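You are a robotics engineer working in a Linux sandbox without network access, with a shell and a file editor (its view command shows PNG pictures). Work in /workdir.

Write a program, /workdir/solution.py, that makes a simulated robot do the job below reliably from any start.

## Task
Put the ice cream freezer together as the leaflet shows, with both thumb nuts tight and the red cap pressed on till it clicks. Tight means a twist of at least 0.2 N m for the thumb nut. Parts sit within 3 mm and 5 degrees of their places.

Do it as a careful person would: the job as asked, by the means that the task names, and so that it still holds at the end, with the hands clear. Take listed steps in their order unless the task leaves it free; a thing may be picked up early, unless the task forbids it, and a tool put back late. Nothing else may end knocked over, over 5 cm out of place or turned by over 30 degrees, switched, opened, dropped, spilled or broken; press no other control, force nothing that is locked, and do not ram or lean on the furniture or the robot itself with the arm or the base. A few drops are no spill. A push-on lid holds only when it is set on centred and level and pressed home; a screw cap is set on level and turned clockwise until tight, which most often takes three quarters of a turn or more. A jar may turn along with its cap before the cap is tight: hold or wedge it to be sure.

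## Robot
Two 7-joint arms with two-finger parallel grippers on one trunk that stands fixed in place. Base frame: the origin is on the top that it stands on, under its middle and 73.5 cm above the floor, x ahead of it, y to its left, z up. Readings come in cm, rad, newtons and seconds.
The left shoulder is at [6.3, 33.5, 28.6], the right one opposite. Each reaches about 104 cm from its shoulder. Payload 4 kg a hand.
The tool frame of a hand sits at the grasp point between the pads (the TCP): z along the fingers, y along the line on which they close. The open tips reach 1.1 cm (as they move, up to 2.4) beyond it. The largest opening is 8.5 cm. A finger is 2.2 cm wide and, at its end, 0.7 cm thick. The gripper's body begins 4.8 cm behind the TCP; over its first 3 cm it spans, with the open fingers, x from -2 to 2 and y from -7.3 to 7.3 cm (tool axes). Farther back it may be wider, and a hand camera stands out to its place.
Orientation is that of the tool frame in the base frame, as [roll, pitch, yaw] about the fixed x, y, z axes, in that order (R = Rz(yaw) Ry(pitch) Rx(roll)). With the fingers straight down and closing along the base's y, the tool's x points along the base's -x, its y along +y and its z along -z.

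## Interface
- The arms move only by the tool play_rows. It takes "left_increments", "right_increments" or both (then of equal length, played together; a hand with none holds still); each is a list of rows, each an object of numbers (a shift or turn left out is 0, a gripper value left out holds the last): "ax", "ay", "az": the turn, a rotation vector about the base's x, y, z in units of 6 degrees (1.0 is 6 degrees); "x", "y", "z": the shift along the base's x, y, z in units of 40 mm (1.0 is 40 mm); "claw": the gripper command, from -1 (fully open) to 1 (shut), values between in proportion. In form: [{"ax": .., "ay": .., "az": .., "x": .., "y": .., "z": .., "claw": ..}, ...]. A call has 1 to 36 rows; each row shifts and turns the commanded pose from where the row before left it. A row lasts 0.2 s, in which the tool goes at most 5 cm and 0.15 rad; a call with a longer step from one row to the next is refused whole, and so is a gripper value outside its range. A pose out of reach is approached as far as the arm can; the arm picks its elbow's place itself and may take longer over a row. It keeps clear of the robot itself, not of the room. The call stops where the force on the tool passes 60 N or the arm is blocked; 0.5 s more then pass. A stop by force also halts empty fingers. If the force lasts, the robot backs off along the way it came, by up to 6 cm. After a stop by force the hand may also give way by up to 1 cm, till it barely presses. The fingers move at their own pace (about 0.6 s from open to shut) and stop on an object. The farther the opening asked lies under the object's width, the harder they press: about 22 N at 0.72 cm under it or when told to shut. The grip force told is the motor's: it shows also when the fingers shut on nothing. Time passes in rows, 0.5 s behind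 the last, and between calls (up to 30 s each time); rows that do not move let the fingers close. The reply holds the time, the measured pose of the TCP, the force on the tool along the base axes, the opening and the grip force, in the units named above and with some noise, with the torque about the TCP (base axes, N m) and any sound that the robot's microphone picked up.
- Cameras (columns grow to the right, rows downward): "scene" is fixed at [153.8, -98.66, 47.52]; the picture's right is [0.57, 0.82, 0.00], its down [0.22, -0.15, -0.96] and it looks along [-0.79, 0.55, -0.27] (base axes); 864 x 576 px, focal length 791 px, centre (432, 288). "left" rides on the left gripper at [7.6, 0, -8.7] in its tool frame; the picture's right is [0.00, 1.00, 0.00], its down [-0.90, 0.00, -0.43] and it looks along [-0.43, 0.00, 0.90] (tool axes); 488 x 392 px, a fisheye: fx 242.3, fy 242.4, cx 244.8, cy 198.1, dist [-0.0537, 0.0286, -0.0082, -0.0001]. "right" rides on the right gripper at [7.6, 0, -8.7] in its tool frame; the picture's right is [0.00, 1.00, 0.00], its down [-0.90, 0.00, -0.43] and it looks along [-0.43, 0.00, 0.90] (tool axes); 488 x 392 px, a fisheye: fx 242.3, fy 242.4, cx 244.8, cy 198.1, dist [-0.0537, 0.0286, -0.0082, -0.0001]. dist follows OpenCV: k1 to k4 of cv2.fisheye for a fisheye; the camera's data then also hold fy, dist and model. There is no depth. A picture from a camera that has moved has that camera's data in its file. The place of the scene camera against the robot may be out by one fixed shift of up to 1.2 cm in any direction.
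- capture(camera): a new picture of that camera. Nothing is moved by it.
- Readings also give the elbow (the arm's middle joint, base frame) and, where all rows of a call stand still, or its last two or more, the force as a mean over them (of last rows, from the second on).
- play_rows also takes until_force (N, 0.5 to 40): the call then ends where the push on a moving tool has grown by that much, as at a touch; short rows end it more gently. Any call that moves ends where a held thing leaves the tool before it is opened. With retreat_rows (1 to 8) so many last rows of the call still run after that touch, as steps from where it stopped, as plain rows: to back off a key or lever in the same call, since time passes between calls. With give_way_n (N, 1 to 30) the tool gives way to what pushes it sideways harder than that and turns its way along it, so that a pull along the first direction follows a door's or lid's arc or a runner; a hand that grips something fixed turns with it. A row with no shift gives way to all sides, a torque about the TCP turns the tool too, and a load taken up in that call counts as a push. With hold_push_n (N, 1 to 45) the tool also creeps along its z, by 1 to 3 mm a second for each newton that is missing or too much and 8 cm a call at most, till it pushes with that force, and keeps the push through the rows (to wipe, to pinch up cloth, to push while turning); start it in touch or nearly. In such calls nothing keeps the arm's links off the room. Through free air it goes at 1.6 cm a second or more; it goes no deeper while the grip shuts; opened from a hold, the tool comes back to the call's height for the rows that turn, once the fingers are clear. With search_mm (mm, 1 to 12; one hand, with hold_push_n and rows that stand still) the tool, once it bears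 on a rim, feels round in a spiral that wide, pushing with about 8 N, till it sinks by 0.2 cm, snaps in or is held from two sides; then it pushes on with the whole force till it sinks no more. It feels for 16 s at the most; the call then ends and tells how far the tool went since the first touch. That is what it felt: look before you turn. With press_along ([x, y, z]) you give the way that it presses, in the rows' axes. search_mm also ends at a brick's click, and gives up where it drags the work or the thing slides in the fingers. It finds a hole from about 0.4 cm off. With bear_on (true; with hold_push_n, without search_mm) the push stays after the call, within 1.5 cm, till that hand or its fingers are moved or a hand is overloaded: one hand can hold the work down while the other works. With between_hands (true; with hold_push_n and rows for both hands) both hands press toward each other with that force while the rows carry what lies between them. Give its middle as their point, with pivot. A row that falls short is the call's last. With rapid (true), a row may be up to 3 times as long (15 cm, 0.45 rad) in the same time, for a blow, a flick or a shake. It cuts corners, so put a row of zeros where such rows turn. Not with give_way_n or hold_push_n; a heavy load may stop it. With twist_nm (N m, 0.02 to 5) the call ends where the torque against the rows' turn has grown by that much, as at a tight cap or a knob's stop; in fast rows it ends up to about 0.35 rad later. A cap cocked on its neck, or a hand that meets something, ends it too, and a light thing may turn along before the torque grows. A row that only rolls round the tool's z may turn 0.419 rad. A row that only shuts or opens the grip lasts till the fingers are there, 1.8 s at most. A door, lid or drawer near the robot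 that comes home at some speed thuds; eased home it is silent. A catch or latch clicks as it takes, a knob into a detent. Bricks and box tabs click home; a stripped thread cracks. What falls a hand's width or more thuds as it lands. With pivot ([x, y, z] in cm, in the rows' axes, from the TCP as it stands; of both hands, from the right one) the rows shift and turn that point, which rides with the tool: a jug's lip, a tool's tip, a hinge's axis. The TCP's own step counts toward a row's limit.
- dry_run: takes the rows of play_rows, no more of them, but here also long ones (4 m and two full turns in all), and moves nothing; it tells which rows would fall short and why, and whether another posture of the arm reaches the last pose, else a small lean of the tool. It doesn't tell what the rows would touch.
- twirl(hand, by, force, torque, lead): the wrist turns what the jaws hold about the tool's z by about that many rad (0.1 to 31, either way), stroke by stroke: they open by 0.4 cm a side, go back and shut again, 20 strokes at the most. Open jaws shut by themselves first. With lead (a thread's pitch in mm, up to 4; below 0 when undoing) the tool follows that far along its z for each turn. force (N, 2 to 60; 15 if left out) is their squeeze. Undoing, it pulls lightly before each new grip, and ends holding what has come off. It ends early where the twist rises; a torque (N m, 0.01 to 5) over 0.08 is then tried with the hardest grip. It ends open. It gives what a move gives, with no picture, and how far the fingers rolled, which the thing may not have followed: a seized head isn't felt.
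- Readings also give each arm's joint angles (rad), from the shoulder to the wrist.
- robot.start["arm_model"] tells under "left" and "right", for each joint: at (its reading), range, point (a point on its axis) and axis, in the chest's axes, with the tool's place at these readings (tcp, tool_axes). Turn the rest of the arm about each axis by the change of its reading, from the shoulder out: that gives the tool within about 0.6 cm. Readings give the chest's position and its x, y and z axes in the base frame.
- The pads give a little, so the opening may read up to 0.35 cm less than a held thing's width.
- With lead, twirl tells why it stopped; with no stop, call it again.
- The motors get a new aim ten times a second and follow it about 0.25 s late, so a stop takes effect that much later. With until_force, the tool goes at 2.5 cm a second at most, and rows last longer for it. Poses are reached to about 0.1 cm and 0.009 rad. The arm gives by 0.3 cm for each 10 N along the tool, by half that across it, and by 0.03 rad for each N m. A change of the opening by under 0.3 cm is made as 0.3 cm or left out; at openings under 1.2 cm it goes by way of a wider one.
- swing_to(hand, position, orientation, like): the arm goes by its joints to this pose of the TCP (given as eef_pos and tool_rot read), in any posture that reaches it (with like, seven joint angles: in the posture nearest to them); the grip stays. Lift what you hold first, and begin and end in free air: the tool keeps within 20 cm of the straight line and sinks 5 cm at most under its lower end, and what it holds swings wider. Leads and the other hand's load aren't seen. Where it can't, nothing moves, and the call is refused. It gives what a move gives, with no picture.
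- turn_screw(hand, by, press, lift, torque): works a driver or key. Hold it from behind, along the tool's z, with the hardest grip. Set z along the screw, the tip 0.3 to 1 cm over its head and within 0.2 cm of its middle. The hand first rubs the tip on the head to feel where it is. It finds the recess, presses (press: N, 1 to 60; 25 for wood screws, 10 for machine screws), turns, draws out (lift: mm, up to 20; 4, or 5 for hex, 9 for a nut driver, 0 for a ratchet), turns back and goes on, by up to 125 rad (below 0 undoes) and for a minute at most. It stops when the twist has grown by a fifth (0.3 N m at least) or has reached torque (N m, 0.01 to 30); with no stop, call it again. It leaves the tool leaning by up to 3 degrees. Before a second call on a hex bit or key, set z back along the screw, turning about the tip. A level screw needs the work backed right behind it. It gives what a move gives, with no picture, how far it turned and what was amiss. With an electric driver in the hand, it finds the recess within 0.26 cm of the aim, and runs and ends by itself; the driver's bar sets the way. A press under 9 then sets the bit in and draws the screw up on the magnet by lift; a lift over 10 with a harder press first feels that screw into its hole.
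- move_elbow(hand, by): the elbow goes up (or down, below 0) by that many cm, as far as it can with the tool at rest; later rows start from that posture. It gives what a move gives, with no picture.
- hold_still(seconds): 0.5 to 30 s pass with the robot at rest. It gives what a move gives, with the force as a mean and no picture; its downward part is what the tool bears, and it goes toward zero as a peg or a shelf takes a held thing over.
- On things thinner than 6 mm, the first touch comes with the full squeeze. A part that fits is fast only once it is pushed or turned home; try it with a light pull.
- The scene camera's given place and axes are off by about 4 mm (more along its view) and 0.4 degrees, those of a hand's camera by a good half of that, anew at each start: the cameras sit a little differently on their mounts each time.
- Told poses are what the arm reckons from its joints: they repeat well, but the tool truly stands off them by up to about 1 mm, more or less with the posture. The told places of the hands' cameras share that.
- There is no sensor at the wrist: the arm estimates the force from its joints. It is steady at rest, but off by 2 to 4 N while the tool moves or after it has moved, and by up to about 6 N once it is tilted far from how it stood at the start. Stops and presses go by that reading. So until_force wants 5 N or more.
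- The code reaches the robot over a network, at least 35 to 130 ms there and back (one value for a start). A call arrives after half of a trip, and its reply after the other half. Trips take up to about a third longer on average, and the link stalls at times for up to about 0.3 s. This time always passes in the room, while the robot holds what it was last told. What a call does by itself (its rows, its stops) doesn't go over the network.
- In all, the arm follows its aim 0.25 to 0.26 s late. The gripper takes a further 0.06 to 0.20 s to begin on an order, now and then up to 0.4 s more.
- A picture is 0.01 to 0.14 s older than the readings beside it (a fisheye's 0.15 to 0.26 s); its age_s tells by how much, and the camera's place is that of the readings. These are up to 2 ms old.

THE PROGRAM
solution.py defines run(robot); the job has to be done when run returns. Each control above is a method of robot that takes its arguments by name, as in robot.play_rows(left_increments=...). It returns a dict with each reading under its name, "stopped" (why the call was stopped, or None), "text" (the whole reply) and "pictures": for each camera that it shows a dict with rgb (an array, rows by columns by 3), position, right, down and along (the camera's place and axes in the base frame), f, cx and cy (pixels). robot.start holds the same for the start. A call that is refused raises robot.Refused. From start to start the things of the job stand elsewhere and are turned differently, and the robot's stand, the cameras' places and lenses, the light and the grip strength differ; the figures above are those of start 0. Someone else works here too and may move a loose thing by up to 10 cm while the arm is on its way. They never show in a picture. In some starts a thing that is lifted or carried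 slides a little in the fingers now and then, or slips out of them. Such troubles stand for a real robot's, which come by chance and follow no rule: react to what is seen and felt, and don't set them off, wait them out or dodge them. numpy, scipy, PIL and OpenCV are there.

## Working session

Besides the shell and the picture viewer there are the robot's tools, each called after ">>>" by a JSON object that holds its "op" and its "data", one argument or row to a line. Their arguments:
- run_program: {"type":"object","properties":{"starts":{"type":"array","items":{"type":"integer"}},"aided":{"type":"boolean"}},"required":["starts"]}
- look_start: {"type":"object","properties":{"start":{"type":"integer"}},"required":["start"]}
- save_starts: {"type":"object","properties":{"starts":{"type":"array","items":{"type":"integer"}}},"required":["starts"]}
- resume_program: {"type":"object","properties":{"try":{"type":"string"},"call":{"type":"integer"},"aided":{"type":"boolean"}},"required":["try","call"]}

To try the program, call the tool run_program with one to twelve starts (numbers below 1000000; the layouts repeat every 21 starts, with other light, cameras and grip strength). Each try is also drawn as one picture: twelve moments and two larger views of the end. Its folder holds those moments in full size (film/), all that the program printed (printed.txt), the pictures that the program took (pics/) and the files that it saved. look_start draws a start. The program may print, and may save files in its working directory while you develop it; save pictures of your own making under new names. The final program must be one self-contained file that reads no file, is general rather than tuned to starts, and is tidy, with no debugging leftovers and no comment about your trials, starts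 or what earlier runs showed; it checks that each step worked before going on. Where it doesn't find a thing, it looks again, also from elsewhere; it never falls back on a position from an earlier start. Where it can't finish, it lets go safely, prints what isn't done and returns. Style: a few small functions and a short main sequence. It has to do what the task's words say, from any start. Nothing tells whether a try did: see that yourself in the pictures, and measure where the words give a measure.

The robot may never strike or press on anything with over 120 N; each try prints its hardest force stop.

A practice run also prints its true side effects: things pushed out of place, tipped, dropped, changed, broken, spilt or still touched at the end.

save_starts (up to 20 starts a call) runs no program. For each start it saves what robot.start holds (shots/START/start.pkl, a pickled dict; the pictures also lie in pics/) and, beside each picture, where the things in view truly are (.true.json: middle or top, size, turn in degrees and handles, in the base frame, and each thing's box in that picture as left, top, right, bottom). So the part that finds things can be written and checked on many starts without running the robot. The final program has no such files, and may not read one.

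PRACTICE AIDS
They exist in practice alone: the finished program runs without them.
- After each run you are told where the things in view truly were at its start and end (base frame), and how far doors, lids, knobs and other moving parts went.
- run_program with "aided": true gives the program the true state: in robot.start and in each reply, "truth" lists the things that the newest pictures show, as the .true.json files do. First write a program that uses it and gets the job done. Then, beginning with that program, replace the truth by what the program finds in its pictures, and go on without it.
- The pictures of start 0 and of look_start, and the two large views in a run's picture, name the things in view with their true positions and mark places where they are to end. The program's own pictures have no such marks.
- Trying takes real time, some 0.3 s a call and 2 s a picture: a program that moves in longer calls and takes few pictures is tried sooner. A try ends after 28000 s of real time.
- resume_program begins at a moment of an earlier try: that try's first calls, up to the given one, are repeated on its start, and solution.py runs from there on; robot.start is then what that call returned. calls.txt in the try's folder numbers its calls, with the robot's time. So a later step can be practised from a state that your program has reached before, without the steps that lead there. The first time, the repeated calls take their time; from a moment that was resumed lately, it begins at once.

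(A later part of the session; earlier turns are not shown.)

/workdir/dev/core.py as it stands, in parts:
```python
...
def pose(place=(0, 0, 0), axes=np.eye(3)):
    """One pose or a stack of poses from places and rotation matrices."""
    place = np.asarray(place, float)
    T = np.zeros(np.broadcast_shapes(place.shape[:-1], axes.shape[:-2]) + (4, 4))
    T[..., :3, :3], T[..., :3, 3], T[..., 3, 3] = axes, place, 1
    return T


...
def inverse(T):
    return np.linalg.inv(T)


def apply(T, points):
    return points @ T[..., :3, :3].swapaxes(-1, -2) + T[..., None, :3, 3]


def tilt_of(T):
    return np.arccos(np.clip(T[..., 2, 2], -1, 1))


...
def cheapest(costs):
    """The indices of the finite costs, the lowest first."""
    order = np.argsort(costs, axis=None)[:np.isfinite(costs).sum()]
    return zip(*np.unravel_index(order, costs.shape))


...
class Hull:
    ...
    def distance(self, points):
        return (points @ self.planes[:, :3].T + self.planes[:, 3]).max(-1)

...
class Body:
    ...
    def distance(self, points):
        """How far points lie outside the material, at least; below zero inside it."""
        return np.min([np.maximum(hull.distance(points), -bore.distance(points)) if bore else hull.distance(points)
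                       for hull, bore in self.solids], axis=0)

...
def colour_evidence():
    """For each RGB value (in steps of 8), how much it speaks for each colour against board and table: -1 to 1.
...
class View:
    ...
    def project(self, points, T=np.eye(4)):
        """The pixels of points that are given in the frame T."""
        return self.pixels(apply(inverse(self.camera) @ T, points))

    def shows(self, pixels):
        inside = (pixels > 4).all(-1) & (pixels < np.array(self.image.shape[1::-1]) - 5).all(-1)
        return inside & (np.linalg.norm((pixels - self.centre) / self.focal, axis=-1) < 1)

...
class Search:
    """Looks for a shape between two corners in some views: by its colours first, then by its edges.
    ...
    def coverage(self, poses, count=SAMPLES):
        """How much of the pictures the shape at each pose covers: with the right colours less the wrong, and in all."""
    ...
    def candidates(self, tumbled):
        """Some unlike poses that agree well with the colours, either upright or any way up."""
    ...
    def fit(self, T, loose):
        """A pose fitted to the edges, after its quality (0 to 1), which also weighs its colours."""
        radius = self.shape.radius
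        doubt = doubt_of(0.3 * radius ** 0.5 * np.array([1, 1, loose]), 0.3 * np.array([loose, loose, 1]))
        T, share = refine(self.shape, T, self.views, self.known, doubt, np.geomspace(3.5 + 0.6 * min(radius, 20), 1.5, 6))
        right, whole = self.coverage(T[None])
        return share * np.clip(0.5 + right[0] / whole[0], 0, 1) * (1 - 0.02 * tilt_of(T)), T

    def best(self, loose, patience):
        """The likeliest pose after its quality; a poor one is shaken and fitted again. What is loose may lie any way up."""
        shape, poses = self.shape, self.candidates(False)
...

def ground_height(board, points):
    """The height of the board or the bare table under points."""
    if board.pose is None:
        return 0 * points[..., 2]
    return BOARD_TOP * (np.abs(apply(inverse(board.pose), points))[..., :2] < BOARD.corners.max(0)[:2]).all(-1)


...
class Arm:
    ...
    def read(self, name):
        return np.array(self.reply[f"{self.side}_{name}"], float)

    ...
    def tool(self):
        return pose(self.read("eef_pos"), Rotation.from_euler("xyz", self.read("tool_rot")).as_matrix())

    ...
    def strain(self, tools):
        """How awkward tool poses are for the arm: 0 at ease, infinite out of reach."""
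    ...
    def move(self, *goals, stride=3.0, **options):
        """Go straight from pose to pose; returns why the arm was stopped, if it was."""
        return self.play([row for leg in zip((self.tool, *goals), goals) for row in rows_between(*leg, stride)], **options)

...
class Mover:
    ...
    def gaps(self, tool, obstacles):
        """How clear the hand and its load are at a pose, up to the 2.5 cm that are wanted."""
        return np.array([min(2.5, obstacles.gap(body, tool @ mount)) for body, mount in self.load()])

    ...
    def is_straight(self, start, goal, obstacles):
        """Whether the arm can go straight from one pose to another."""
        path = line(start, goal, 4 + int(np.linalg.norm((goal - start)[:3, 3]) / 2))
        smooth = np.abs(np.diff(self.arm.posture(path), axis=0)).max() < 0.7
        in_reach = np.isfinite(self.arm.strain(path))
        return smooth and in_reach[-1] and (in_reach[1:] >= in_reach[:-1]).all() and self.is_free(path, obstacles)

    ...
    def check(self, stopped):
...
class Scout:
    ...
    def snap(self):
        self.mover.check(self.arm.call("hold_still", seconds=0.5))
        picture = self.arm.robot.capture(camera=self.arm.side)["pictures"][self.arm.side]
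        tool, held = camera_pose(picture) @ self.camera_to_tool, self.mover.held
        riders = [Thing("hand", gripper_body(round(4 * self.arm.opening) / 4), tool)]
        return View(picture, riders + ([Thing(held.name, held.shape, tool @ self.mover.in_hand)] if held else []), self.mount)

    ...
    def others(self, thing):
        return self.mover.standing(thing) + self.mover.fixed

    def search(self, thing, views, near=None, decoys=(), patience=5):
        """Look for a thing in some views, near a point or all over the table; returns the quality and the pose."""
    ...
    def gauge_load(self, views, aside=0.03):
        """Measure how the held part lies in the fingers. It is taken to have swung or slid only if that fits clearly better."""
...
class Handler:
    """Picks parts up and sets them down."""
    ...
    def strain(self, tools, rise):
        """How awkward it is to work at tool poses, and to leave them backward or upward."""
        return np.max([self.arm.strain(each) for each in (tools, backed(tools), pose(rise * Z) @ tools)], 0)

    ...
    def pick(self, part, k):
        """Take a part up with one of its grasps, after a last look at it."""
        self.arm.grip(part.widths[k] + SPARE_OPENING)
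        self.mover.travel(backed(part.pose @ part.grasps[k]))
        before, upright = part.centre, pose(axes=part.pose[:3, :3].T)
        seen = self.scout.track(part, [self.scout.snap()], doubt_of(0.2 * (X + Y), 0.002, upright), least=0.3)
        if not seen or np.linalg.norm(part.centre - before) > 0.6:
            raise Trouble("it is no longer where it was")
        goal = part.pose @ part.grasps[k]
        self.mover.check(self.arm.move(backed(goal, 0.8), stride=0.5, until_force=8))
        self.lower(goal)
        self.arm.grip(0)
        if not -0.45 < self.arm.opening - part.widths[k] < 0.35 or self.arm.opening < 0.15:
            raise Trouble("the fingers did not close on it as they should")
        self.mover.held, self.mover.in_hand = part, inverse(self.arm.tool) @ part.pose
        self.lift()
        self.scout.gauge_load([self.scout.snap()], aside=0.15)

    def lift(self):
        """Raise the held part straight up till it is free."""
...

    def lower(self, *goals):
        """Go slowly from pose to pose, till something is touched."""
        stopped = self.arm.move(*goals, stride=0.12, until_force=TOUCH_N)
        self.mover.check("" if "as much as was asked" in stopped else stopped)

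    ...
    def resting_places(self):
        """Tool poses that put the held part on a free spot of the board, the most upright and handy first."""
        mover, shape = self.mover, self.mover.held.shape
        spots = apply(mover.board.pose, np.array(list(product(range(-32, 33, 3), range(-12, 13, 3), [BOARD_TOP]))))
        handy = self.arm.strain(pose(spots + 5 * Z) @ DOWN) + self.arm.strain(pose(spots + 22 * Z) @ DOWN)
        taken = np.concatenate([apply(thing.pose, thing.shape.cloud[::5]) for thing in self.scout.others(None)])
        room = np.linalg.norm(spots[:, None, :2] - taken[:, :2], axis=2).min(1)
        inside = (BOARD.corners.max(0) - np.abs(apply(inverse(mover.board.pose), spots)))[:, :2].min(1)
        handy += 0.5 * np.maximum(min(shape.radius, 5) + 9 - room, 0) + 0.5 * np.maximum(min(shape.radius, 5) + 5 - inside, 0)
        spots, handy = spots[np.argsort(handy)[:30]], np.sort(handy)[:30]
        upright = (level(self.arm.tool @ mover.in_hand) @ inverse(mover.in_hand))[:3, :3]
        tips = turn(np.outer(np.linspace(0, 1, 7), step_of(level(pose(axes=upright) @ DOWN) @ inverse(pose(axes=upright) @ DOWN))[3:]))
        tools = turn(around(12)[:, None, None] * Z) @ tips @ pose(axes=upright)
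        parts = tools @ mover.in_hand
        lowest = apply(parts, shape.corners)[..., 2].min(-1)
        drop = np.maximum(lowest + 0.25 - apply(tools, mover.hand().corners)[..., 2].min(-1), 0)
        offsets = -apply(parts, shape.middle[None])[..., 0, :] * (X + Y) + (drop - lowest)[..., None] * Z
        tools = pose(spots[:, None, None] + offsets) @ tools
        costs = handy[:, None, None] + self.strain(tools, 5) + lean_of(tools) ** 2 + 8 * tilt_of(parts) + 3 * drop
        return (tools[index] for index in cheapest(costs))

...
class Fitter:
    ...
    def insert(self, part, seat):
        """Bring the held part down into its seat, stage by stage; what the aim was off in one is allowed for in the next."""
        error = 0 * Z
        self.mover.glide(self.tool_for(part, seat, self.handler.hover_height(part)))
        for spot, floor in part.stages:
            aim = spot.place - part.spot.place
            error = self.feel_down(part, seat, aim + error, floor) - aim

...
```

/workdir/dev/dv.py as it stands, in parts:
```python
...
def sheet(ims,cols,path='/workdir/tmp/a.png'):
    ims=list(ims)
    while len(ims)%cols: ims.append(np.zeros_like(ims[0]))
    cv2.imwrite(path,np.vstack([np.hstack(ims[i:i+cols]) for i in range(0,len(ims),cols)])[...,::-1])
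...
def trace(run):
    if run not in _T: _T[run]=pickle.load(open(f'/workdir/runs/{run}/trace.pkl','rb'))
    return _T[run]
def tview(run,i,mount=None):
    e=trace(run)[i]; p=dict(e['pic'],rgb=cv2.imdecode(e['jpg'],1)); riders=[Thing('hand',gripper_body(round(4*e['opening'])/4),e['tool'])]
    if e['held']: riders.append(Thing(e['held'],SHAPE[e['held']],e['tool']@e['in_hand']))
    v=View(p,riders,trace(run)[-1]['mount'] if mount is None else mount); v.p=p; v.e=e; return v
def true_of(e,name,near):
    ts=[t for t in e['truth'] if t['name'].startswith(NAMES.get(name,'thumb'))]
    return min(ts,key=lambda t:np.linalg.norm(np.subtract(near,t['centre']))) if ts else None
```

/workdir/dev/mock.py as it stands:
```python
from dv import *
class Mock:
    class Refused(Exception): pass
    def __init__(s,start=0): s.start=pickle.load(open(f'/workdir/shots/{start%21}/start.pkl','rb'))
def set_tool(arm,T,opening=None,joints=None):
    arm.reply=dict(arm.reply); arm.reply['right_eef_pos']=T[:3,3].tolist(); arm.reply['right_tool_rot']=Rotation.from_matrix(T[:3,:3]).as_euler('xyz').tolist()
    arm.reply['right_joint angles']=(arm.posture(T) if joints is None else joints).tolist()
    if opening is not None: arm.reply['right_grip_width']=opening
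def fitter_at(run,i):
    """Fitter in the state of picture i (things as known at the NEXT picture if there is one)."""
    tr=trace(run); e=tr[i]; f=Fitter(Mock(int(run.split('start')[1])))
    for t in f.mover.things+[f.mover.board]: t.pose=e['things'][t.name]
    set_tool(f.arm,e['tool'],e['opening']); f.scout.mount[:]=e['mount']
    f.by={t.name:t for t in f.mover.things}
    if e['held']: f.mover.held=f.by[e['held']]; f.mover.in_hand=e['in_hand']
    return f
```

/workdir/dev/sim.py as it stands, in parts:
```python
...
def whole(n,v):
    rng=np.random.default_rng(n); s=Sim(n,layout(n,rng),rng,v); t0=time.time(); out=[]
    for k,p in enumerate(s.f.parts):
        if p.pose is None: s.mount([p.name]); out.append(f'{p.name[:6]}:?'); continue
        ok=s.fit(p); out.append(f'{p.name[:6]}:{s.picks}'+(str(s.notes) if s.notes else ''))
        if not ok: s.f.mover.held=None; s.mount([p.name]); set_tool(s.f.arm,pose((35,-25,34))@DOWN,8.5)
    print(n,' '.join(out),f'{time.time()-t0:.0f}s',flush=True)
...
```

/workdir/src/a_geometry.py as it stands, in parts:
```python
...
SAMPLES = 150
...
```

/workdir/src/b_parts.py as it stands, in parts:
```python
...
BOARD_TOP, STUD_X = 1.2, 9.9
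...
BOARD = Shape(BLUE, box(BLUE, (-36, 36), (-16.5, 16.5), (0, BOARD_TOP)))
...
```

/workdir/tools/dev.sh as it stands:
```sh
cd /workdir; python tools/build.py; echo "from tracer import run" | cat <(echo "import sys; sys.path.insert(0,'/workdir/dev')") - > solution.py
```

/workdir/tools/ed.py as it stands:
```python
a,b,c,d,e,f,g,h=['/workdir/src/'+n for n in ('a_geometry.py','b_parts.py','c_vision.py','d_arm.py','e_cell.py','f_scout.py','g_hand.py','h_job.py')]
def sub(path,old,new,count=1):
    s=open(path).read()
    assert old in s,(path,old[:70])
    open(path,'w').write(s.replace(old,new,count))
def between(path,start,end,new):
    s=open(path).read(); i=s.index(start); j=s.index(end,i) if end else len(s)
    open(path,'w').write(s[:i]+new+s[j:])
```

```bash
cd /workdir && cat > tools/slips.py <<'EOF'
import glob,re,sys,pickle,numpy as np
np.set_printoptions(precision=1,suppress=True)
for d in sorted(glob.glob('/workdir/runs/'+sys.argv[1])):
    try: L=open(d+'/log.txt').read().splitlines()
    except: continue
    for i,l in enumerate(L):
        if '~' in l and 'left the tool' in l:
            t=float(l[1:7]); 
            pk=[m for m in L[:i] if 'pick opening' in m][-1]; g=[m for m in L[:i] if 'gauge_load' in m][-1]
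            name=[m for m in L[:i] if '> pick' in m][-1].split('pick ')[1]
            at=re.search(r'\[([^\]]*)\] tilt',g).group(1)
            fol=[m for m in L[i:] if 'search q' in m]
            end=''
            if fol:
                m=re.search(r'\[([^\]]*)\] tilt.*err \[([^\]]*)\] true tilt (\S+)',fol[0])
                if m: end=f"{np.array(m.group(1).split(),float)-np.array(m.group(2).split(),float)} tilt {m.group(3)}"
            row=re.search(r'(play_rows|swing_to|hold_still).*?(row \d+)?( \(right|$)',l)
            print(d.split('/')[-1],name,f"dt {t-float(pk[1:7]):.1f} last at",np.array(at.split(),float),l.split('~')[1][:52].replace('heard: ','').replace('stopped in ',''),'->',end)
EOF
python tools/slips.py '0[23]*'; cat runs/032_start40/calls.txt | sed -n 345,356p | cut -c1-200
```

```text
030_start1 can dt 2.8 last at [ 29.5 -10.3  10.3]  swing_to ['thud'] stopped (right hand): the  -> [ 48.1 -16.6   8.7] tilt 0
030_start13 first thumb nut dt 182.9 last at [ 44.5 -23.8  19.4]  play_rows [] row 1 (right hand): the hel -> [ 45.  -23.4  18.9] tilt 0
030_start9 dasher dt 0.0 last at [29.6 -9.7 13.3]  play_rows ['thud'] row 10 (right  -> [30.1 -9.2 10.3] tilt 0
031_start13 second thumb nut dt 315.2 last at [ 46.8 -20.1  23.2]  play_rows [] row 6 (right hand): the hel -> [ 71.7 -37.    2. ] tilt 0
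031_start13 crank dt 17.2 last at [ 85.6 -33.1   7. ]  play_rows ['thud'] row 2 (right h -> [ 25.5 -24.7   2.5] tilt 84
031_start6 lid dt 1.5 last at [ 10.8 -16.2   4.8]  play_rows [] row 7 (right hand): the hel -> [ 18.4 -16.6   2.4] tilt 0
032_start21 lid dt 134.3 last at [ 48.2 -11.7  29.1]  play_rows [] row 6 (right hand): the hel -> [ 18.  -31.1   2.4] tilt 0
032_start21 lid dt 68.5 last at [ 17.5 -30.7   5.3]  play_rows [] row 6 (right hand): the hel -> [ 26.1 -14.8   2.4] tilt 0
032_start25 crank dt 0.0 last at [ 91.8 -31.1   4.8]  play_rows ['thud'] row 10 (right  -> [143.7 -48.  -72.2] tilt 84
032_start26 lid dt 126.2 last at [59.2 -7.7 29.2]  play_rows [] row 3 (right hand): the hel -> [ 16.  -23.8   2.4] tilt 0
032_start26 lid dt 163.9 last at [59.2 -7.7 29.2]  play_rows [] row 3 (right hand): the hel -> [ 15.8 -24.2   2.4] tilt 0
032_start29 bridge dt 0.0 last at [ 87.9 -26.2   5.2]  play_rows ['thud'] row 13 (right  -> [ 84.  -26.3   2.3] tilt 0
032_start29 first thumb nut dt 103.1 last at [ 52.4 -17.2  19.9]  play_rows [] row 5 (right hand): the hel -> [ 73.7 -19.7   2. ] tilt 0
032_start37 second thumb nut dt 0.0 last at [ 58.4 -32.5   5. ]  play_rows [] row 4 (right hand): the hel -> [ 57.1 -26.7   2. ] tilt 180
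032_start40 first thumb nut dt 0.0 last at [ 55.8 -36.    4.9]  play_rows ['thud'] row 5 (right h -> [ 66.8 -36.2   2. ] tilt 0
032_start41 bridge dt 0.0 last at [ 77.8 -22.2   5.3]  play_rows ['thud'] row 11 (right  -> [ 77.7 -22.    2.3] tilt 0
032_start41 crank dt 3.8 last at [ 82.3 -31.4   7. ]  swing_to ['thud'] stopped (right hand): the  -> [ 63.1 -20.2   4.1] tilt 0
345 756.2 s capture
346 759.4 s play_rows
347 761.4 s play_rows
348 763.0 s play_rows
349 764.8 s play_rows
350 765.8 s hold_still
351 765.9 s capture
352 767.9 s play_rows
353 769.1 s play_rows
354 771.2 s play_rows
355 772.5 s play_rows
356 777.4 s swing_to
```

```bash
cd /workdir && grep -n "survey" -A10 runs/032_start26/log.txt | sed -n 1,30p | cut -c1-190 | grep -v "search q"; python tools/sum.py '032_start26' 0 220 | head -40 | cut -c1-200; grep "search q" runs/032_start26/log.txt | grep " can " | cut -c1-170; cat tools/p1.py
```

```text
1:[   0.0    2 #2]  > survey
11:[  78.4  314 #40]  survey mount [ 0.17  0.04 -0.42 -0.22  0.04 -0.02]
12-      tub [ 63.95 -11.66   9.96] tilt 0.0 yaw 4.4 | err [-0.05 -0.06 -0.04] true tilt 0 yaw 5.0
13-      can [  4.89 -33.12   6.28] tilt 0.3 yaw 105.8 | err [-34.01 -12.52  -1.02] true tilt 0 yaw 154.0
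14-      dasher [26.83 -8.16 10.26] tilt 0.1 yaw -29.5 | err [ 0.03 -0.06 -0.04] true tilt 0 yaw 150.0
15-      lid [ 16.4  -23.5    2.41] tilt 0.3 yaw -7.3 | err [-0.    0.    0.01] true tilt 0 yaw 180.0
16-      bridge [ 73.23 -25.39   2.29] tilt 2.4 yaw 177.9 | err [-0.07 -0.09 -0.01] true tilt 0 yaw -2.0
17-      first thumb nut [ 56.86 -33.52   1.91] tilt 3.1 yaw -1.7 | err [-0.04 -0.02 -0.09] true tilt 0 yaw 165.0
18-      second thumb nut [ 62.44 -39.5    1.27] tilt 89.3 yaw -8.9 | err [-0.06 -0.   -0.03] true tilt 90 yaw -111.0
19-      crank [ 81.64 -36.35   4.06] tilt 0.5 yaw -91.9 | err [-0.06 -0.05 -0.04] true tilt 0 yaw -91.0
20-      red cap [ 41.89 -29.15   2.15] tilt 0.9 yaw -59.4 | err [-0.01 -0.05  0.05] true tilt 0 yaw -20.0
21-[  78.4  314 #40]  > fit can
== 032_start26
   #40 search q 0.39 fit 0.76/44 p0-11 can [4.89 -33.12 6.28] tilt 0.3 yaw 105.8 | err [-34.01 -12.52 -1.02] true tilt 0 yaw 154.0
   #40 search q 0.46 fit 0.61/21 p0-11 second thumb nut [62.44 -39.5 1.27] tilt 89.3 yaw -8.9 | err [-0.06 -0. -0.03] true tilt 90 yaw -111.0
   #40 search q 0.43 fit 0.67/21 p0-11 red cap [41.89 -29.15 2.15] tilt 0.9 yaw -59.4 | err [-0.01 -0.05 0.05] true tilt 0 yaw -20.0
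78s #40 > fit can
   #56 search q 0.46 fit 0.47/76 p12-14 can [5.12 -33.08 6.43] tilt 1.3 yaw -2.1 | err [-33.78 -12.48 -0.87] true tilt 0 yaw 154.0
152s #56 > get_clear
   #73 search q 0.44 fit 0.49/76 p15-17 can [5.35 -32.87 6.67] tilt 4.7 yaw -89.5 | err [-33.55 -12.27 -0.63] true tilt 0 yaw 154.0
206s #73 > get_clear
   #90 search q 0.43 fit 0.44/76 p18-20 can [5.02 -33.08 6.38] tilt 1.4 yaw -33.0 | err [-33.88 -12.48 -0.92] true tilt 0 yaw 154.0
257s #90 > get_clear
   #107 search q 0.47 fit 0.48/76 p21-23 can [5.08 -33. 6.18] tilt 1.8 yaw -87.8 | err [-33.82 -12.4 -1.12] true tilt 0 yaw 154.0
312s #107 > get_clear
   #124 search q 0.27 fit 0.51/152 p24-26 can [4.94 -32.28 5.7] tilt 6.0 yaw 51.8 | err [-33.96 -11.68 -1.6] true tilt 0 yaw 154.0
415s #139 > get_clear
   #156 search q 0.43 fit 0.43/76 p30-32 can [5.03 -32.91 6.14] tilt 0.5 yaw -34.9 | err [-33.87 -12.31 -1.16] true tilt 0 yaw 154.0
467s #156 > get_clear
   #173 search q 0.44 fit 0.72/76 p33-35 can [5.1 -32.98 6.27] tilt 0.9 yaw -75.7 | err [-33.8 -12.38 -1.03] true tilt 0 yaw 154.0
520s #173 > get_clear
   #190 search q 0.37 fit 0.41/152 p36-38 can [5.2 -33.03 6.94] tilt 165.1 yaw -167.7 | err [-33.7 -12.43 -0.36] true tilt 0 yaw 154.0
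   #205 search q 0.38 fit 0.48/152 p39-41 can [5.22 -33.1 6.29] tilt 4.1 yaw -124.2 | err [-33.68 -12.5 -1.01] true tilt 0 yaw 154.0
   #220 search q 0.39 fit 0.44/152 p42-44 can [5.21 -33.46 6.46] tilt 173.6 yaw 83.9 | err [-33.69 -12.86 -0.84] true tilt 0 yaw 154.0
[  78.4  124 #40]   search q 0.39 fit 0.76/44 p0-11 can [  4.89 -33.12   6.28] tilt 0.3 yaw 105.8 | err [-34.01 -12.52  -1.02] true tilt 0 yaw 154.0
[ 151.8  354 #56]    search q 0.46 fit 0.47/76 p12-14 can [  5.12 -33.08   6.43] tilt 1.3 yaw -2.1 | err [-33.78 -12.48  -0.87] true tilt 0 yaw 154.0
[ 206.2  395 #73]    search q 0.44 fit 0.49/76 p15-17 can [  5.35 -32.87   6.67] tilt 4.7 yaw -89.5 | err [-33.55 -12.27  -0.63] true tilt 0 yaw 154.0
[ 257.2  438 #90]    search q 0.43 fit 0.44/76 p18-20 can [  5.02 -33.08   6.38] tilt 1.4 yaw -33.0 | err [-33.88 -12.48  -0.92] true tilt 0 yaw 154.0
[ 311.6  479 #107]    search q 0.47 fit 0.48/76 p21-23 can [  5.08 -33.     6.18] tilt 1.8 yaw -87.8 | err [-33.82 -12.4   -1.12] true tilt 0 yaw 154.0
[ 362.6  522 #124]    search q 0.27 fit 0.51/152 p24-26 can [  4.94 -32.28   5.7 ] tilt 6.0 yaw 51.8 | err [-33.96 -11.68  -1.6 ] true tilt 0 yaw 154.0
[ 415.4  572 #139]    search q 0.63 fit 0.63/64 p27-29 can [  5.33 -33.24   6.02] tilt 3.5 yaw -143.8 | err [-33.57 -12.64  -1.28] true tilt 0 yaw 154.0
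[ 466.7  616 #156]    search q 0.43 fit 0.43/76 p30-32 can [  5.03 -32.91   6.14] tilt 0.5 yaw -34.9 | err [-33.87 -12.31  -1.16] true tilt 0 yaw 154.0
[ 520.4  656 #173]    search q 0.44 fit 0.72/76 p33-35 can [  5.1  -32.98   6.27] tilt 0.9 yaw -75.7 | err [-33.8  -12.38  -1.03] true tilt 0 yaw 154.0
[ 571.2  692 #190]    search q 0.37 fit 0.41/152 p36-38 can [  5.2  -33.03   6.94] tilt 165.1 yaw -167.7 | err [-33.7  -12.43  -0.36] true tilt 0 yaw 154.0
[ 622.5  727 #205]    search q 0.38 fit 0.48/152 p39-41 can [  5.22 -33.1    6.29] tilt 4.1 yaw -124.2 | err [-33.68 -12.5   -1.01] true tilt 0 yaw 154.0
[ 670.6  758 #220]    search q 0.39 fit 0.44/152 p42-44 can [  5.21 -33.46   6.46] tilt 173.6 yaw 83.9 | err [-33.69 -12.86  -0.84] true tilt 0 yaw 154.0
[ 730.9  793 #249]    search q 0.45 fit 0.59/46 p45-52 can [ 38.91 -20.61   7.35] tilt 0.3 yaw -21.4 | err [ 0.01 -0.01  0.05] true tilt 0 yaw 154.0
[ 757.8  808 #258]    search q 0.51 fit 0.64/76 p53-55 can [ 38.89 -20.64   7.31] tilt 0.4 yaw 163.7 | err [-0.01 -0.04  0.01] true tilt 0 yaw 154.0
import sys; sys.path.insert(0,'/workdir/dev')
from mock import *
run,i,name=sys.argv[1],int(sys.argv[2]),sys.argv[3]
f=fitter_at(run,i); part=f.by[name]; h=f.handler; arm=f.arm
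print(part.pose.round(2), part.centre)
tools=part.pose@part.grasps
ok=lean_of(tools)<1.3
print('lean ok',ok.sum()); s0=np.isfinite(arm.strain(tools))&ok; print('reach',s0.sum()); s1=np.isfinite(h.strain(tools,4))&ok; print('reach+back',s1.sum())
ob=f.mover.obstacles()
room=np.array([h.has_room(tools[k],part.widths[k],ob) for k in np.flatnonzero(s0)]); print('room',room.sum(), 'room&back', (room&s1[s0]).sum())
for k in np.flatnonzero(s0)[room][:40]:
    print(k,tools[k][:3,3].round(1),'z',tools[k][:3,2].round(2),'q',arm.posture(tools[k]).round(2),'qb',arm.posture(backed(tools[k])).round(2),s1[k],f.mover.has_way(backed(tools[k]),ob))
```

```bash
cd /workdir/dev && cat ../tools/v1.py; cat dv.py; python ../tools/v1.py 032_start26:12,13,14,27,4,5
```

```text
import sys; sys.path.insert(0,'/workdir/dev')
from dv import *
ims=[]
for a in sys.argv[1:]:
    run,idx=a.split(':')
    for i in idx.split(','):
        v=tview(run,int(i)); im=v.p['rgb'].copy(); cv2.putText(im,f'{run} p{i}',(3,12),0,0.45,(255,255,0),1); ims.append(im)
sheet(ims,3)
from core import *
from collect import from_truth
import pickle,glob,time
np.set_printoptions(precision=2,suppress=True,linewidth=170)
def load(s):
    D=pickle.load(open(f'/workdir/data/{s}.pkl','rb')); mount=pose(); V=[]
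    for p in D['shots']:
        v=View(p,[Thing('hand',gripper_body(round(4*p['opening'])/4),p['tool'])],mount); v.p=p; v.tag=p['tag']; V.append(v)
    return V,D['truth'],mount
def draw(v,pairs,centre,half,out=300,others=()):
    c=v.project(np.asarray(centre,float)[None])[0]; sc=out/(2*half)
    M=np.array([[sc,0,out/2-sc*c[0]],[0,sc,out/2-sc*c[1]]])
    im=cv2.warpAffine(v.p['rgb'],M,(out,out),flags=cv2.INTER_CUBIC)
    for sh,T in pairs:
        i,w=outline(sh,T,v,others)
        for (x,y),s in zip(v.project(sh.edge[i],T)*sc+M[:,2],w):
            if abs(x)<5000 and abs(y)<5000: cv2.circle(im,(int(round(x)),int(round(y))),1 if sc>7 else 0,(255,0,255) if s==1 else (0,255,255),-1)
    return im
def fitpic(v,sh,T,out=240,others=(),text=''):
    c=apply(T,sh.middle[None])[0]; im=draw(v,[(sh,T)],c,1.25*sh.radius*242/np.linalg.norm(c-v.eye)+3,out,others)
    cv2.putText(im,text,(3,12),0,0.4,(255,255,0),1); return im
def sheet(ims,cols,path='/workdir/tmp/a.png'):
    ims=list(ims)
    while len(ims)%cols: ims.append(np.zeros_like(ims[0]))
    cv2.imwrite(path,np.vstack([np.hstack(ims[i:i+cols]) for i in range(0,len(ims),cols)])[...,::-1])
STARTS=sorted(int(f.split('/')[-1][:-4]) for f in glob.glob('/workdir/data/*.pkl'))
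NAMES={'tub':'pine','can':'cream can','dasher':'dasher','lid':'can lid','bridge':'top bridge','crank':'freezer crank','red cap':'crank cap','board':'blue'}
SHAPE={'tub':TUB,'can':CAN,'dasher':DASHER,'lid':LID,'bridge':BRIDGE,'crank':CRANK,'red cap':CAP,'board':BOARD,'first thumb nut':NUT,'second thumb nut':NUT}
_T={}
def trace(run):
    if run not in _T: _T[run]=pickle.load(open(f'/workdir/runs/{run}/trace.pkl','rb'))
    return _T[run]
def tview(run,i,mount=None):
    e=trace(run)[i]; p=dict(e['pic'],rgb=cv2.imdecode(e['jpg'],1)); riders=[Thing('hand',gripper_body(round(4*e['opening'])/4),e['tool'])]
    if e['held']: riders.append(Thing(e['held'],SHAPE[e['held']],e['tool']@e['in_hand']))
    v=View(p,riders,trace(run)[-1]['mount'] if mount is None else mount); v.p=p; v.e=e; return v
def true_of(e,name,near):
    ts=[t for t in e['truth'] if t['name'].startswith(NAMES.get(name,'thumb'))]
    return min(ts,key=lambda t:np.linalg.norm(np.subtract(near,t['centre']))) if ts else None
```

View /workdir/tmp/a.png

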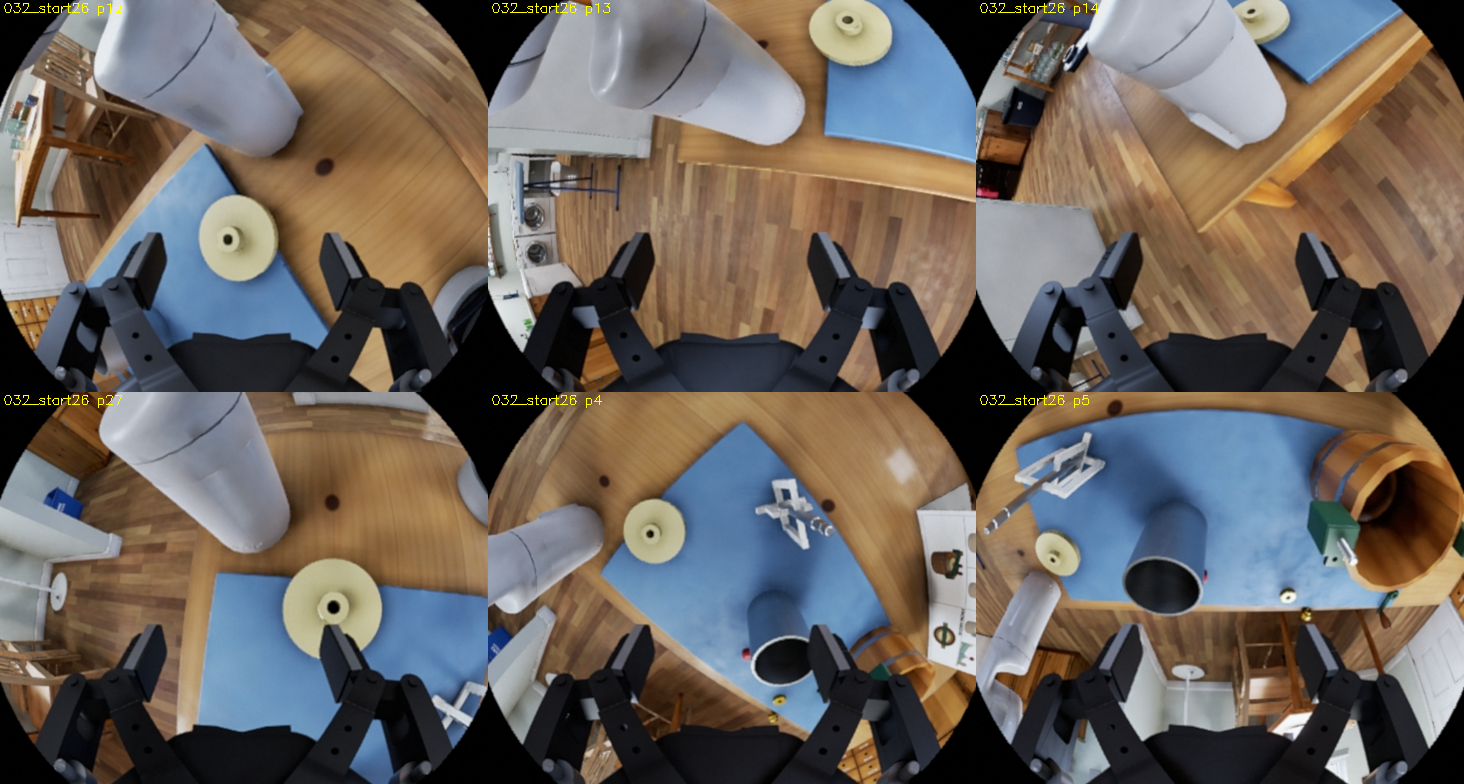

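```bash
cd /workdir && rm -rf tmp/src_032 && cp -r src tmp/src_032 && cat > /tmp/e1.py <<'EOF'
import sys; sys.path.insert(0,'/workdir/tools')
from ed import *
sub(c,'''        """A pose fitted to the edges, after its quality (0 to 1), which also weighs its colours."""''',
'''        """A pose fitted to the edges, after its quality (0 to 1), which also weighs its colours and whether there is room for it."""''')
sub(c,'''        right, whole = self.coverage(T[None])
        return share * np.clip(0.5 + right[0] / whole[0], 0, 1) * (1 - 0.02 * tilt_of(T)), T
''','''        right, whole = self.coverage(T[None])
        skin = apply(T, self.shape.skin[:SAMPLES])
        sunk = sum(np.mean(thing.shape.distance(apply(inverse(thing.pose), skin)) < -0.4) for thing in self.known)
        return share * np.clip(0.5 + right[0] / whole[0], 0, 1) * max(1 - 2 * sunk, 0) * (1 - 0.02 * tilt_of(T)), T
''')
sub(c,'''def ground_height(board, points):
    """The height of the board or the bare table under points."""
    if board.pose is None:
        return 0 * points[..., 2]
    return BOARD_TOP * (np.abs(apply(inverse(board.pose), points))[..., :2] < BOARD.corners.max(0)[:2]).all(-1)
''','''def within_rim(board, points):
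    """How far points lie within the board's rim, as seen from above."""
    return (BOARD.corners.max(0) - np.abs(apply(inverse(board.pose), points)))[..., :2].min(-1)


def ground_height(board, points):
    """The height of the board or the bare table under points."""
    return 0 * points[..., 2] if board.pose is None else BOARD_TOP * (within_rim(board, points) > 0)
''')
sub(g,'''        inside = (BOARD.corners.max(0) - np.abs(apply(inverse(mover.board.pose), spots)))[:, :2].min(1)
        handy += 0.5 * np.maximum(min(shape.radius, 5) + 9 - room, 0) + 0.5 * np.maximum(min(shape.radius, 5) + 5 - inside, 0)
''','''        handy += 0.5 * np.maximum(min(shape.radius, 5) + 9 - np.array([room, within_rim(mover.board, spots) + 4]), 0).sum(0)
''')
sub(g,'''        self.scout.gauge_load([self.scout.snap()], aside=0.15)
''','''        self.scout.gauge_load([self.scout.snap()], aside=0.15)
        self.draw_in()
''')
sub(g,'''    def lower(self, *goals):''','''    def draw_in(self, legs=2):
        """Bring the held part away from the table's edges while it is still low."""
        mover, start, obstacles = self.mover, self.arm.tool, self.mover.obstacles()
        shifts = np.array(list(product(range(-21, 22, 3), range(-15, 16, 3), (0, 2, 5))))
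        tools, centre = pose(shifts) @ start, apply(start @ mover.in_hand, mover.held.shape.middle[None])
        exposure = np.maximum(14 - within_rim(mover.board, centre + shifts), 0)
        for k, in cheapest(exposure + 0.1 * np.linalg.norm(shifts * [1, 1, 4], axis=1) + self.arm.strain(tools)):
            if legs == 0 or exposure[k] > exposure[~shifts.any(1)] - 2:
                return None
            if mover.gaps(tools[k], obstacles).min() > 2 and mover.is_straight(start, tools[k], obstacles):
                mover.check(self.arm.move(tools[k], stride=1.0))
                return self.draw_in(legs - 1)
        return None

    def lower(self, *goals):''')
EOF
python /tmp/e1.py && bash tools/dev.sh && cd dev && cat > /tmp/t1.py <<'EOF'
import sys; sys.path.insert(0,'/workdir/dev')
import sim,core
from sim import *
d0=core.Handler.draw_in
def d1(self,legs=2):
    if legs<2: return d0(self,legs)
    m=self.mover; c=lambda: apply(self.arm.tool@m.in_hand,m.held.shape.middle[None]); a=c(); t=time.time(); d0(self); b=c()
    print('   ',m.held.name[:6],a[0].round(0),b[0].round(0),f'rim {within_rim(m.board,a)[0]:.0f} -> {within_rim(m.board,b)[0]:.0f} {time.time()-t:.1f}s')
core.Handler.draw_in=d1
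for n in eval(sys.argv[1]): whole(n,False)
EOF
OMP_NUM_THREADS=1 python /tmp/t1.py "[4,19,5,0]"
```

```text
1424 lines
    can [ 49. -29.  10.] [ 41. -23.  12.] rim 6 -> 12 0.3s
    dasher [ 28. -17.  13.] [ 31. -17.  13.] rim 11 -> 14 0.0s
    lid [ 20. -33.   5.] [ 32. -21.  10.] rim 2 -> 14 0.0s
    lid [ 27. -13.   5.] [ 33. -16.   7.] rim 10 -> 14 0.0s
    bridge [ 77. -22.   5.] [ 77. -22.   5.] rim 12 -> 12 0.0s
    first  [ 74. -36.   4.] [ 68. -21.   6.] rim -2 -> 13 0.0s
    first  [ 30. -10.   5.] [ 33. -16.   7.] rim 8 -> 14 0.1s
    second [ 58. -34.   5.] [ 73. -19.  10.] rim 1 -> 16 0.2s
    crank [ 92. -31.   5.] [ 74. -22.  10.] rim -3 -> 13 0.1s
    crank [ 27. -15.   7.] [ 33. -18.   7.] rim 10 -> 16 0.0s
    red ca [ 38. -26.   5.] [ 35. -22.   7.] rim 10 -> 13 0.2s
4 can:1 dasher:1 lid:2 bridge:1 first :2 second:1 crank:2 red ca:1 4s
    can [ 30. -20.  10.] [ 30. -20.  10.] rim 16 -> 16 0.0s
    dasher [ -2. -17.   5.] [ 16. -17.  12.] rim -15 -> 3 0.2s
    dasher [ 63. -15.  13.] [ 60. -21.  13.] rim 11 -> 16 0.0s
    lid [ 20. -33.   5.] [ 26. -24.  15.] rim 4 -> 13 0.3s
    lid [ 24. -14.   5.] [ 30. -20.   7.] rim 10 -> 16 0.0s
    bridge [ 79. -23.   5.] [ 70. -23.   5.] rim 6 -> 15 0.0s
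    first  [ 56. -36.   5.] [ 62. -21.   5.] rim 2 -> 16 0.0s
    second [ 67. -36.   5.] [ 67. -21.   5.] rim 2 -> 16 0.0s
    crank [ 90. -34.   6.] [ 69. -22.  11.] rim -5 -> 16 0.1s
    crank [ 66. -15.   7.] [ 66. -21.   7.] rim 11 -> 16 0.0s
    red ca [ 34. -11.   5.] [ 28. -17.   5.] rim 6 -> 13 0.3s
19 can:1 dasher:2 lid:2 bridge:1 first :1 second:1 crank:2 red ca:1 5s
    can [ 39. -21.  10.] [ 39. -21.  10.] rim 16 -> 16 0.0s
    dasher [27. -8. 13.] [ 30. -20.  13.] rim 4 -> 16 0.0s
    lid [ 16. -24.   5.] [ 28. -21.   5.] rim 3 -> 15 0.0s
    lid [ 39. -15.   5.] [ 42. -21.   5.] rim 10 -> 16 0.0s
    bridge [ 73. -25.   5.] [ 73. -25.   5.] rim 12 -> 12 0.0s
    first  [ 62. -39.   4.] [ 54. -24.   9.] rim -2 -> 13 0.1s
    first  [ 36. -12.   5.] [ 39. -21.   5.] rim 7 -> 16 0.0s
    second [ 57. -34.   5.] [ 48. -22.   7.] rim 4 -> 16 0.1s
    crank [ 82. -36.   7.] [ 73. -24.  12.] rim 2 -> 13 0.1s
    crank [ 39. -15.   7.] [ 42. -21.   7.] rim 10 -> 16 0.0s
    red ca [ 42. -29.   5.] [ 45. -23.   5.] rim 8 -> 14 0.0s
5 can:1 dasher:1 lid:2 bridge:1 first :2['twirl tilt 4'] second:1 crank:2 red ca:1 3s
    can [ 31. -12.  10.] [ 31. -12.  10.] rim 8 -> 8 0.2s
    dasher [ 19. -14.  13.] [ 31. -19.  13.] rim 4 -> 15 0.0s
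    lid [ 19. -31.   5.] [ 25. -28.   5.] rim 4 -> 10 0.3s
    lid [ 25. -15.   5.] [ 28. -18.   5.] rim 10 -> 13 0.1s
    bridge [ 75. -22.   5.] [ 72. -22.   5.] rim 12 -> 15 0.0s
    first  [ 38. -37.   5.] [ 32. -22.  10.] rim 0 -> 15 0.1s
    second [ 79. -37.   5.] [ 73. -22.   7.] rim 0 -> 14 0.0s
    crank [ 90. -37.   4.] [ 75. -25.  11.] rim -3 -> 12 0.2s
    crank [ 70. -12.   5.] [ 73. -15.   5.] rim 7 -> 10 0.6s
    crank [ 25. -15.   7.] [ 28. -18.   7.] rim 10 -> 13 0.1s
    red ca [ 33. -29.   5.] [ 30. -23.  12.] rim 9 -> 15 0.4s
0 can:1 dasher:1 lid:2 bridge:1 first :1 second:1 crank:3 red ca:1 6s
```

```bash
cd /workdir && cat > /tmp/e2.py <<'EOF'
import sys; sys.path.insert(0,'/workdir/tools')
from ed import *
between(g,'    def draw_in(self, legs=2):','    def lower(self, *goals):','''    def draw_in(self):
        """Bring the held part away from the table's edges while it is still low, in up to two straight moves."""
        mover, obstacles = self.mover, self.mover.obstacles()
        shifts = np.array(list(product(range(-21, 22, 3), range(-15, 16, 3), (0, 2, 5))))
        for _ in range(2):
            start, tools = self.arm.tool, pose(shifts) @ self.arm.tool
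            inside = np.minimum(within_rim(mover.board, apply(tools @ mover.in_hand, mover.held.shape.middle[None])[:, 0]), 14)
            costs = 0.1 * np.linalg.norm(shifts * [1, 1, 4], axis=1) + self.arm.strain(tools) - inside
            for k, in cheapest(np.where(inside > inside[~shifts.any(1)] + 2, costs, np.inf)):
                if mover.gaps(tools[k], obstacles).min() > 2 and mover.is_straight(start, tools[k], obstacles):
                    mover.check(self.arm.move(tools[k], stride=1.0))
                    break

''')
EOF
python /tmp/e2.py && bash tools/dev.sh && cd dev && cat > resurvey.py <<'EOF'
from mock import *
import sys
for run in sys.argv[1:]:
    tr=trace(run); f=fitter_at(run,12); ref={t.name:t.pose for t in f.mover.things}; views=[tview(run,i) for i in range(12)]; out=[]; t0=time.time()
    truth=[t for e in tr[:12] for t in e['truth']]
    for p in f.parts: p.pose=None
    for p in sorted(f.parts,key=lambda p:-p.shape.area):
        q,p.pose=f.scout.search(p,views); t=true_of({'truth':truth},p.name,p.centre); err=np.linalg.norm(p.centre-t['centre'])
        out.append(f"{p.name[:5]} {q:.2f}"+(f" ERR {err:.1f}" if err>0.5 else ''))
    print(run,'|'.join(out),f'{time.time()-t0:.0f}s',flush=True)
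EOF
export OMP_NUM_THREADS=1; (python resurvey.py 032_start26 032_start21 032_start22 032_start24 032_start25 032_start29 > /tmp/r1.txt &) ; python resurvey.py 032_start31 032_start33 032_start37 032_start38 032_start40 032_start41 > /tmp/r2.txt; sleep 20; cat /tmp/r1.txt /tmp/r2.txt
```

```text
1423 lines
032_start26 can 0.10 ERR 3.8|dashe 0.65|bridg 0.74|lid 0.76|crank 0.50|first 0.52|secon 0.46|red c 0.56 44s
032_start21 can 0.66|dashe 0.69|bridg 0.79|lid 0.80|crank 0.73|first 0.79|secon 0.70|red c 0.74 36s
032_start22 can 0.59|dashe 0.63|bridg 0.76|lid 0.74|crank 0.76|first 0.56|secon 0.56|red c 0.73 35s
032_start24 can 0.68|dashe 0.66|bridg 0.77|lid 0.85|crank 0.76|first 0.76|secon 0.45 ERR 74.6|red c 0.80 37s
032_start25 can 0.79|dashe 0.74|bridg 0.79|lid 0.83|crank 0.70|first 0.74|secon 0.72|red c 0.72 38s
032_start29 can 0.55|dashe 0.74|bridg 0.85|lid 0.82|crank 0.75|first 0.69|secon 0.69|red c 0.77 34s
032_start31 can 0.74|dashe 0.74|bridg 0.80|lid 0.85|crank 0.83|first 0.81|secon 0.63|red c 0.82 39s
032_start33 can 0.51|dashe 0.67|bridg 0.76|lid 0.81|crank 0.66|first 0.59|secon 0.57|red c 0.65 39s
032_start37 can 0.63|dashe 0.70|bridg 0.78|lid 0.82|crank 0.63|first 0.71|secon 0.65|red c 0.73 37s
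032_start38 can 0.55|dashe 0.66|bridg 0.63|lid 0.65|crank 0.62|first 0.52|secon 0.39|red c 0.63 44s
032_start40 can 0.59|dashe 0.64|bridg 0.81|lid 0.80|crank 0.63|first 0.70|secon 0.69|red c 0.81 36s
032_start41 can 0.61|dashe 0.58|bridg 0.73|lid 0.71|crank 0.72|first 0.65|secon 0.71|red c 0.81 37s
```

```bash
cd /workdir/dev && sed -n 11,21p ../runs/032_start24/log.txt | cut -c1-150 | grep nut; cat > /tmp/t2.py <<'EOF'
import sys; sys.path.insert(0,'/workdir/dev')
from mock import *
run='032_start26'; tr=trace(run); f=fitter_at(run,12); views=[tview(run,i) for i in range(12)]
for p in f.parts: p.pose=None
can=f.parts[0]; T=pose((38.9,-20.6,1.2))
S=Search(CAN,TABLE[0],TABLE[1]+(2+1.1*CAN.radius)*Z,views,f.scout.others(can),f.mover.board)
print('true cov',S.coverage(T[None]),'fit',S.fit(T,True)[0])
for tum in (False,True):
    for P in S.candidates(tum): print(tum,apply(P,CAN.middle[None])[0],np.degrees(tilt_of(P)).round(),S.coverage(P[None]),round(S.fit(P,True)[0],2))
ims=[]
for v,codes in zip(views,S.codes):
    if v.shows(v.project(np.array([[38.9,-20.6,7]])))[0]:
        ev=colour_evidence()[codes,STEEL]; im=np.dstack([(ev<0)*-ev*255,(ev>0)*ev*255,0*ev]).astype(np.uint8)
        ims+=[v.p['rgb'],im]
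sheet([cv2.resize(i,None,fx=0.7,fy=0.7) for i in ims[:12]],4)
EOF
python /tmp/t2.py
```

```text
      first thumb nut [ 90.44 -33.12   0.62] tilt 1.4 yaw 70.1 | err [ 0.14 -0.02 -0.18] true tilt 0 yaw -143.0
      second thumb nut [ 81.52 -38.64   1.02] tilt 24.2 yaw 23.5 | err [ 0.02 -0.04 -0.08] true tilt 27 yaw -46.0
true cov (array([0.15]), array([0.81])) fit 0.3973018374709925
False [25.72 -4.84  7.32] 0.0 (array([0.01]), array([0.4])) 0.07
False [  4.58 -33.2    6.12] 0.0 (array([0.]), array([0.01])) 0.0
False [27.05 -5.68  7.32] 0.0 (array([0.01]), array([0.46])) 0.08
False [26.66 -4.01  7.32] 0.0 (array([0.]), array([0.41])) 0.05
True [ 36.71 -23.63   8.67] 35.0 (array([0.13]), array([0.72])) 0.1
True [25.24 -5.63  7.49] 111.0 (array([0.02]), array([0.4])) 0.07
True [26.49 -6.6   6.92] 105.0 (array([0.03]), array([0.4])) 0.05
True [25.54 -3.79  6.48] 80.0 (array([0.05]), array([0.34])) 0.1
True [26.28 -6.86  8.04] 169.0 (array([0.06]), array([0.42])) 0.07
True [24.31 -9.11  6.21] 97.0 (array([0.03]), array([0.41])) 0.06
```

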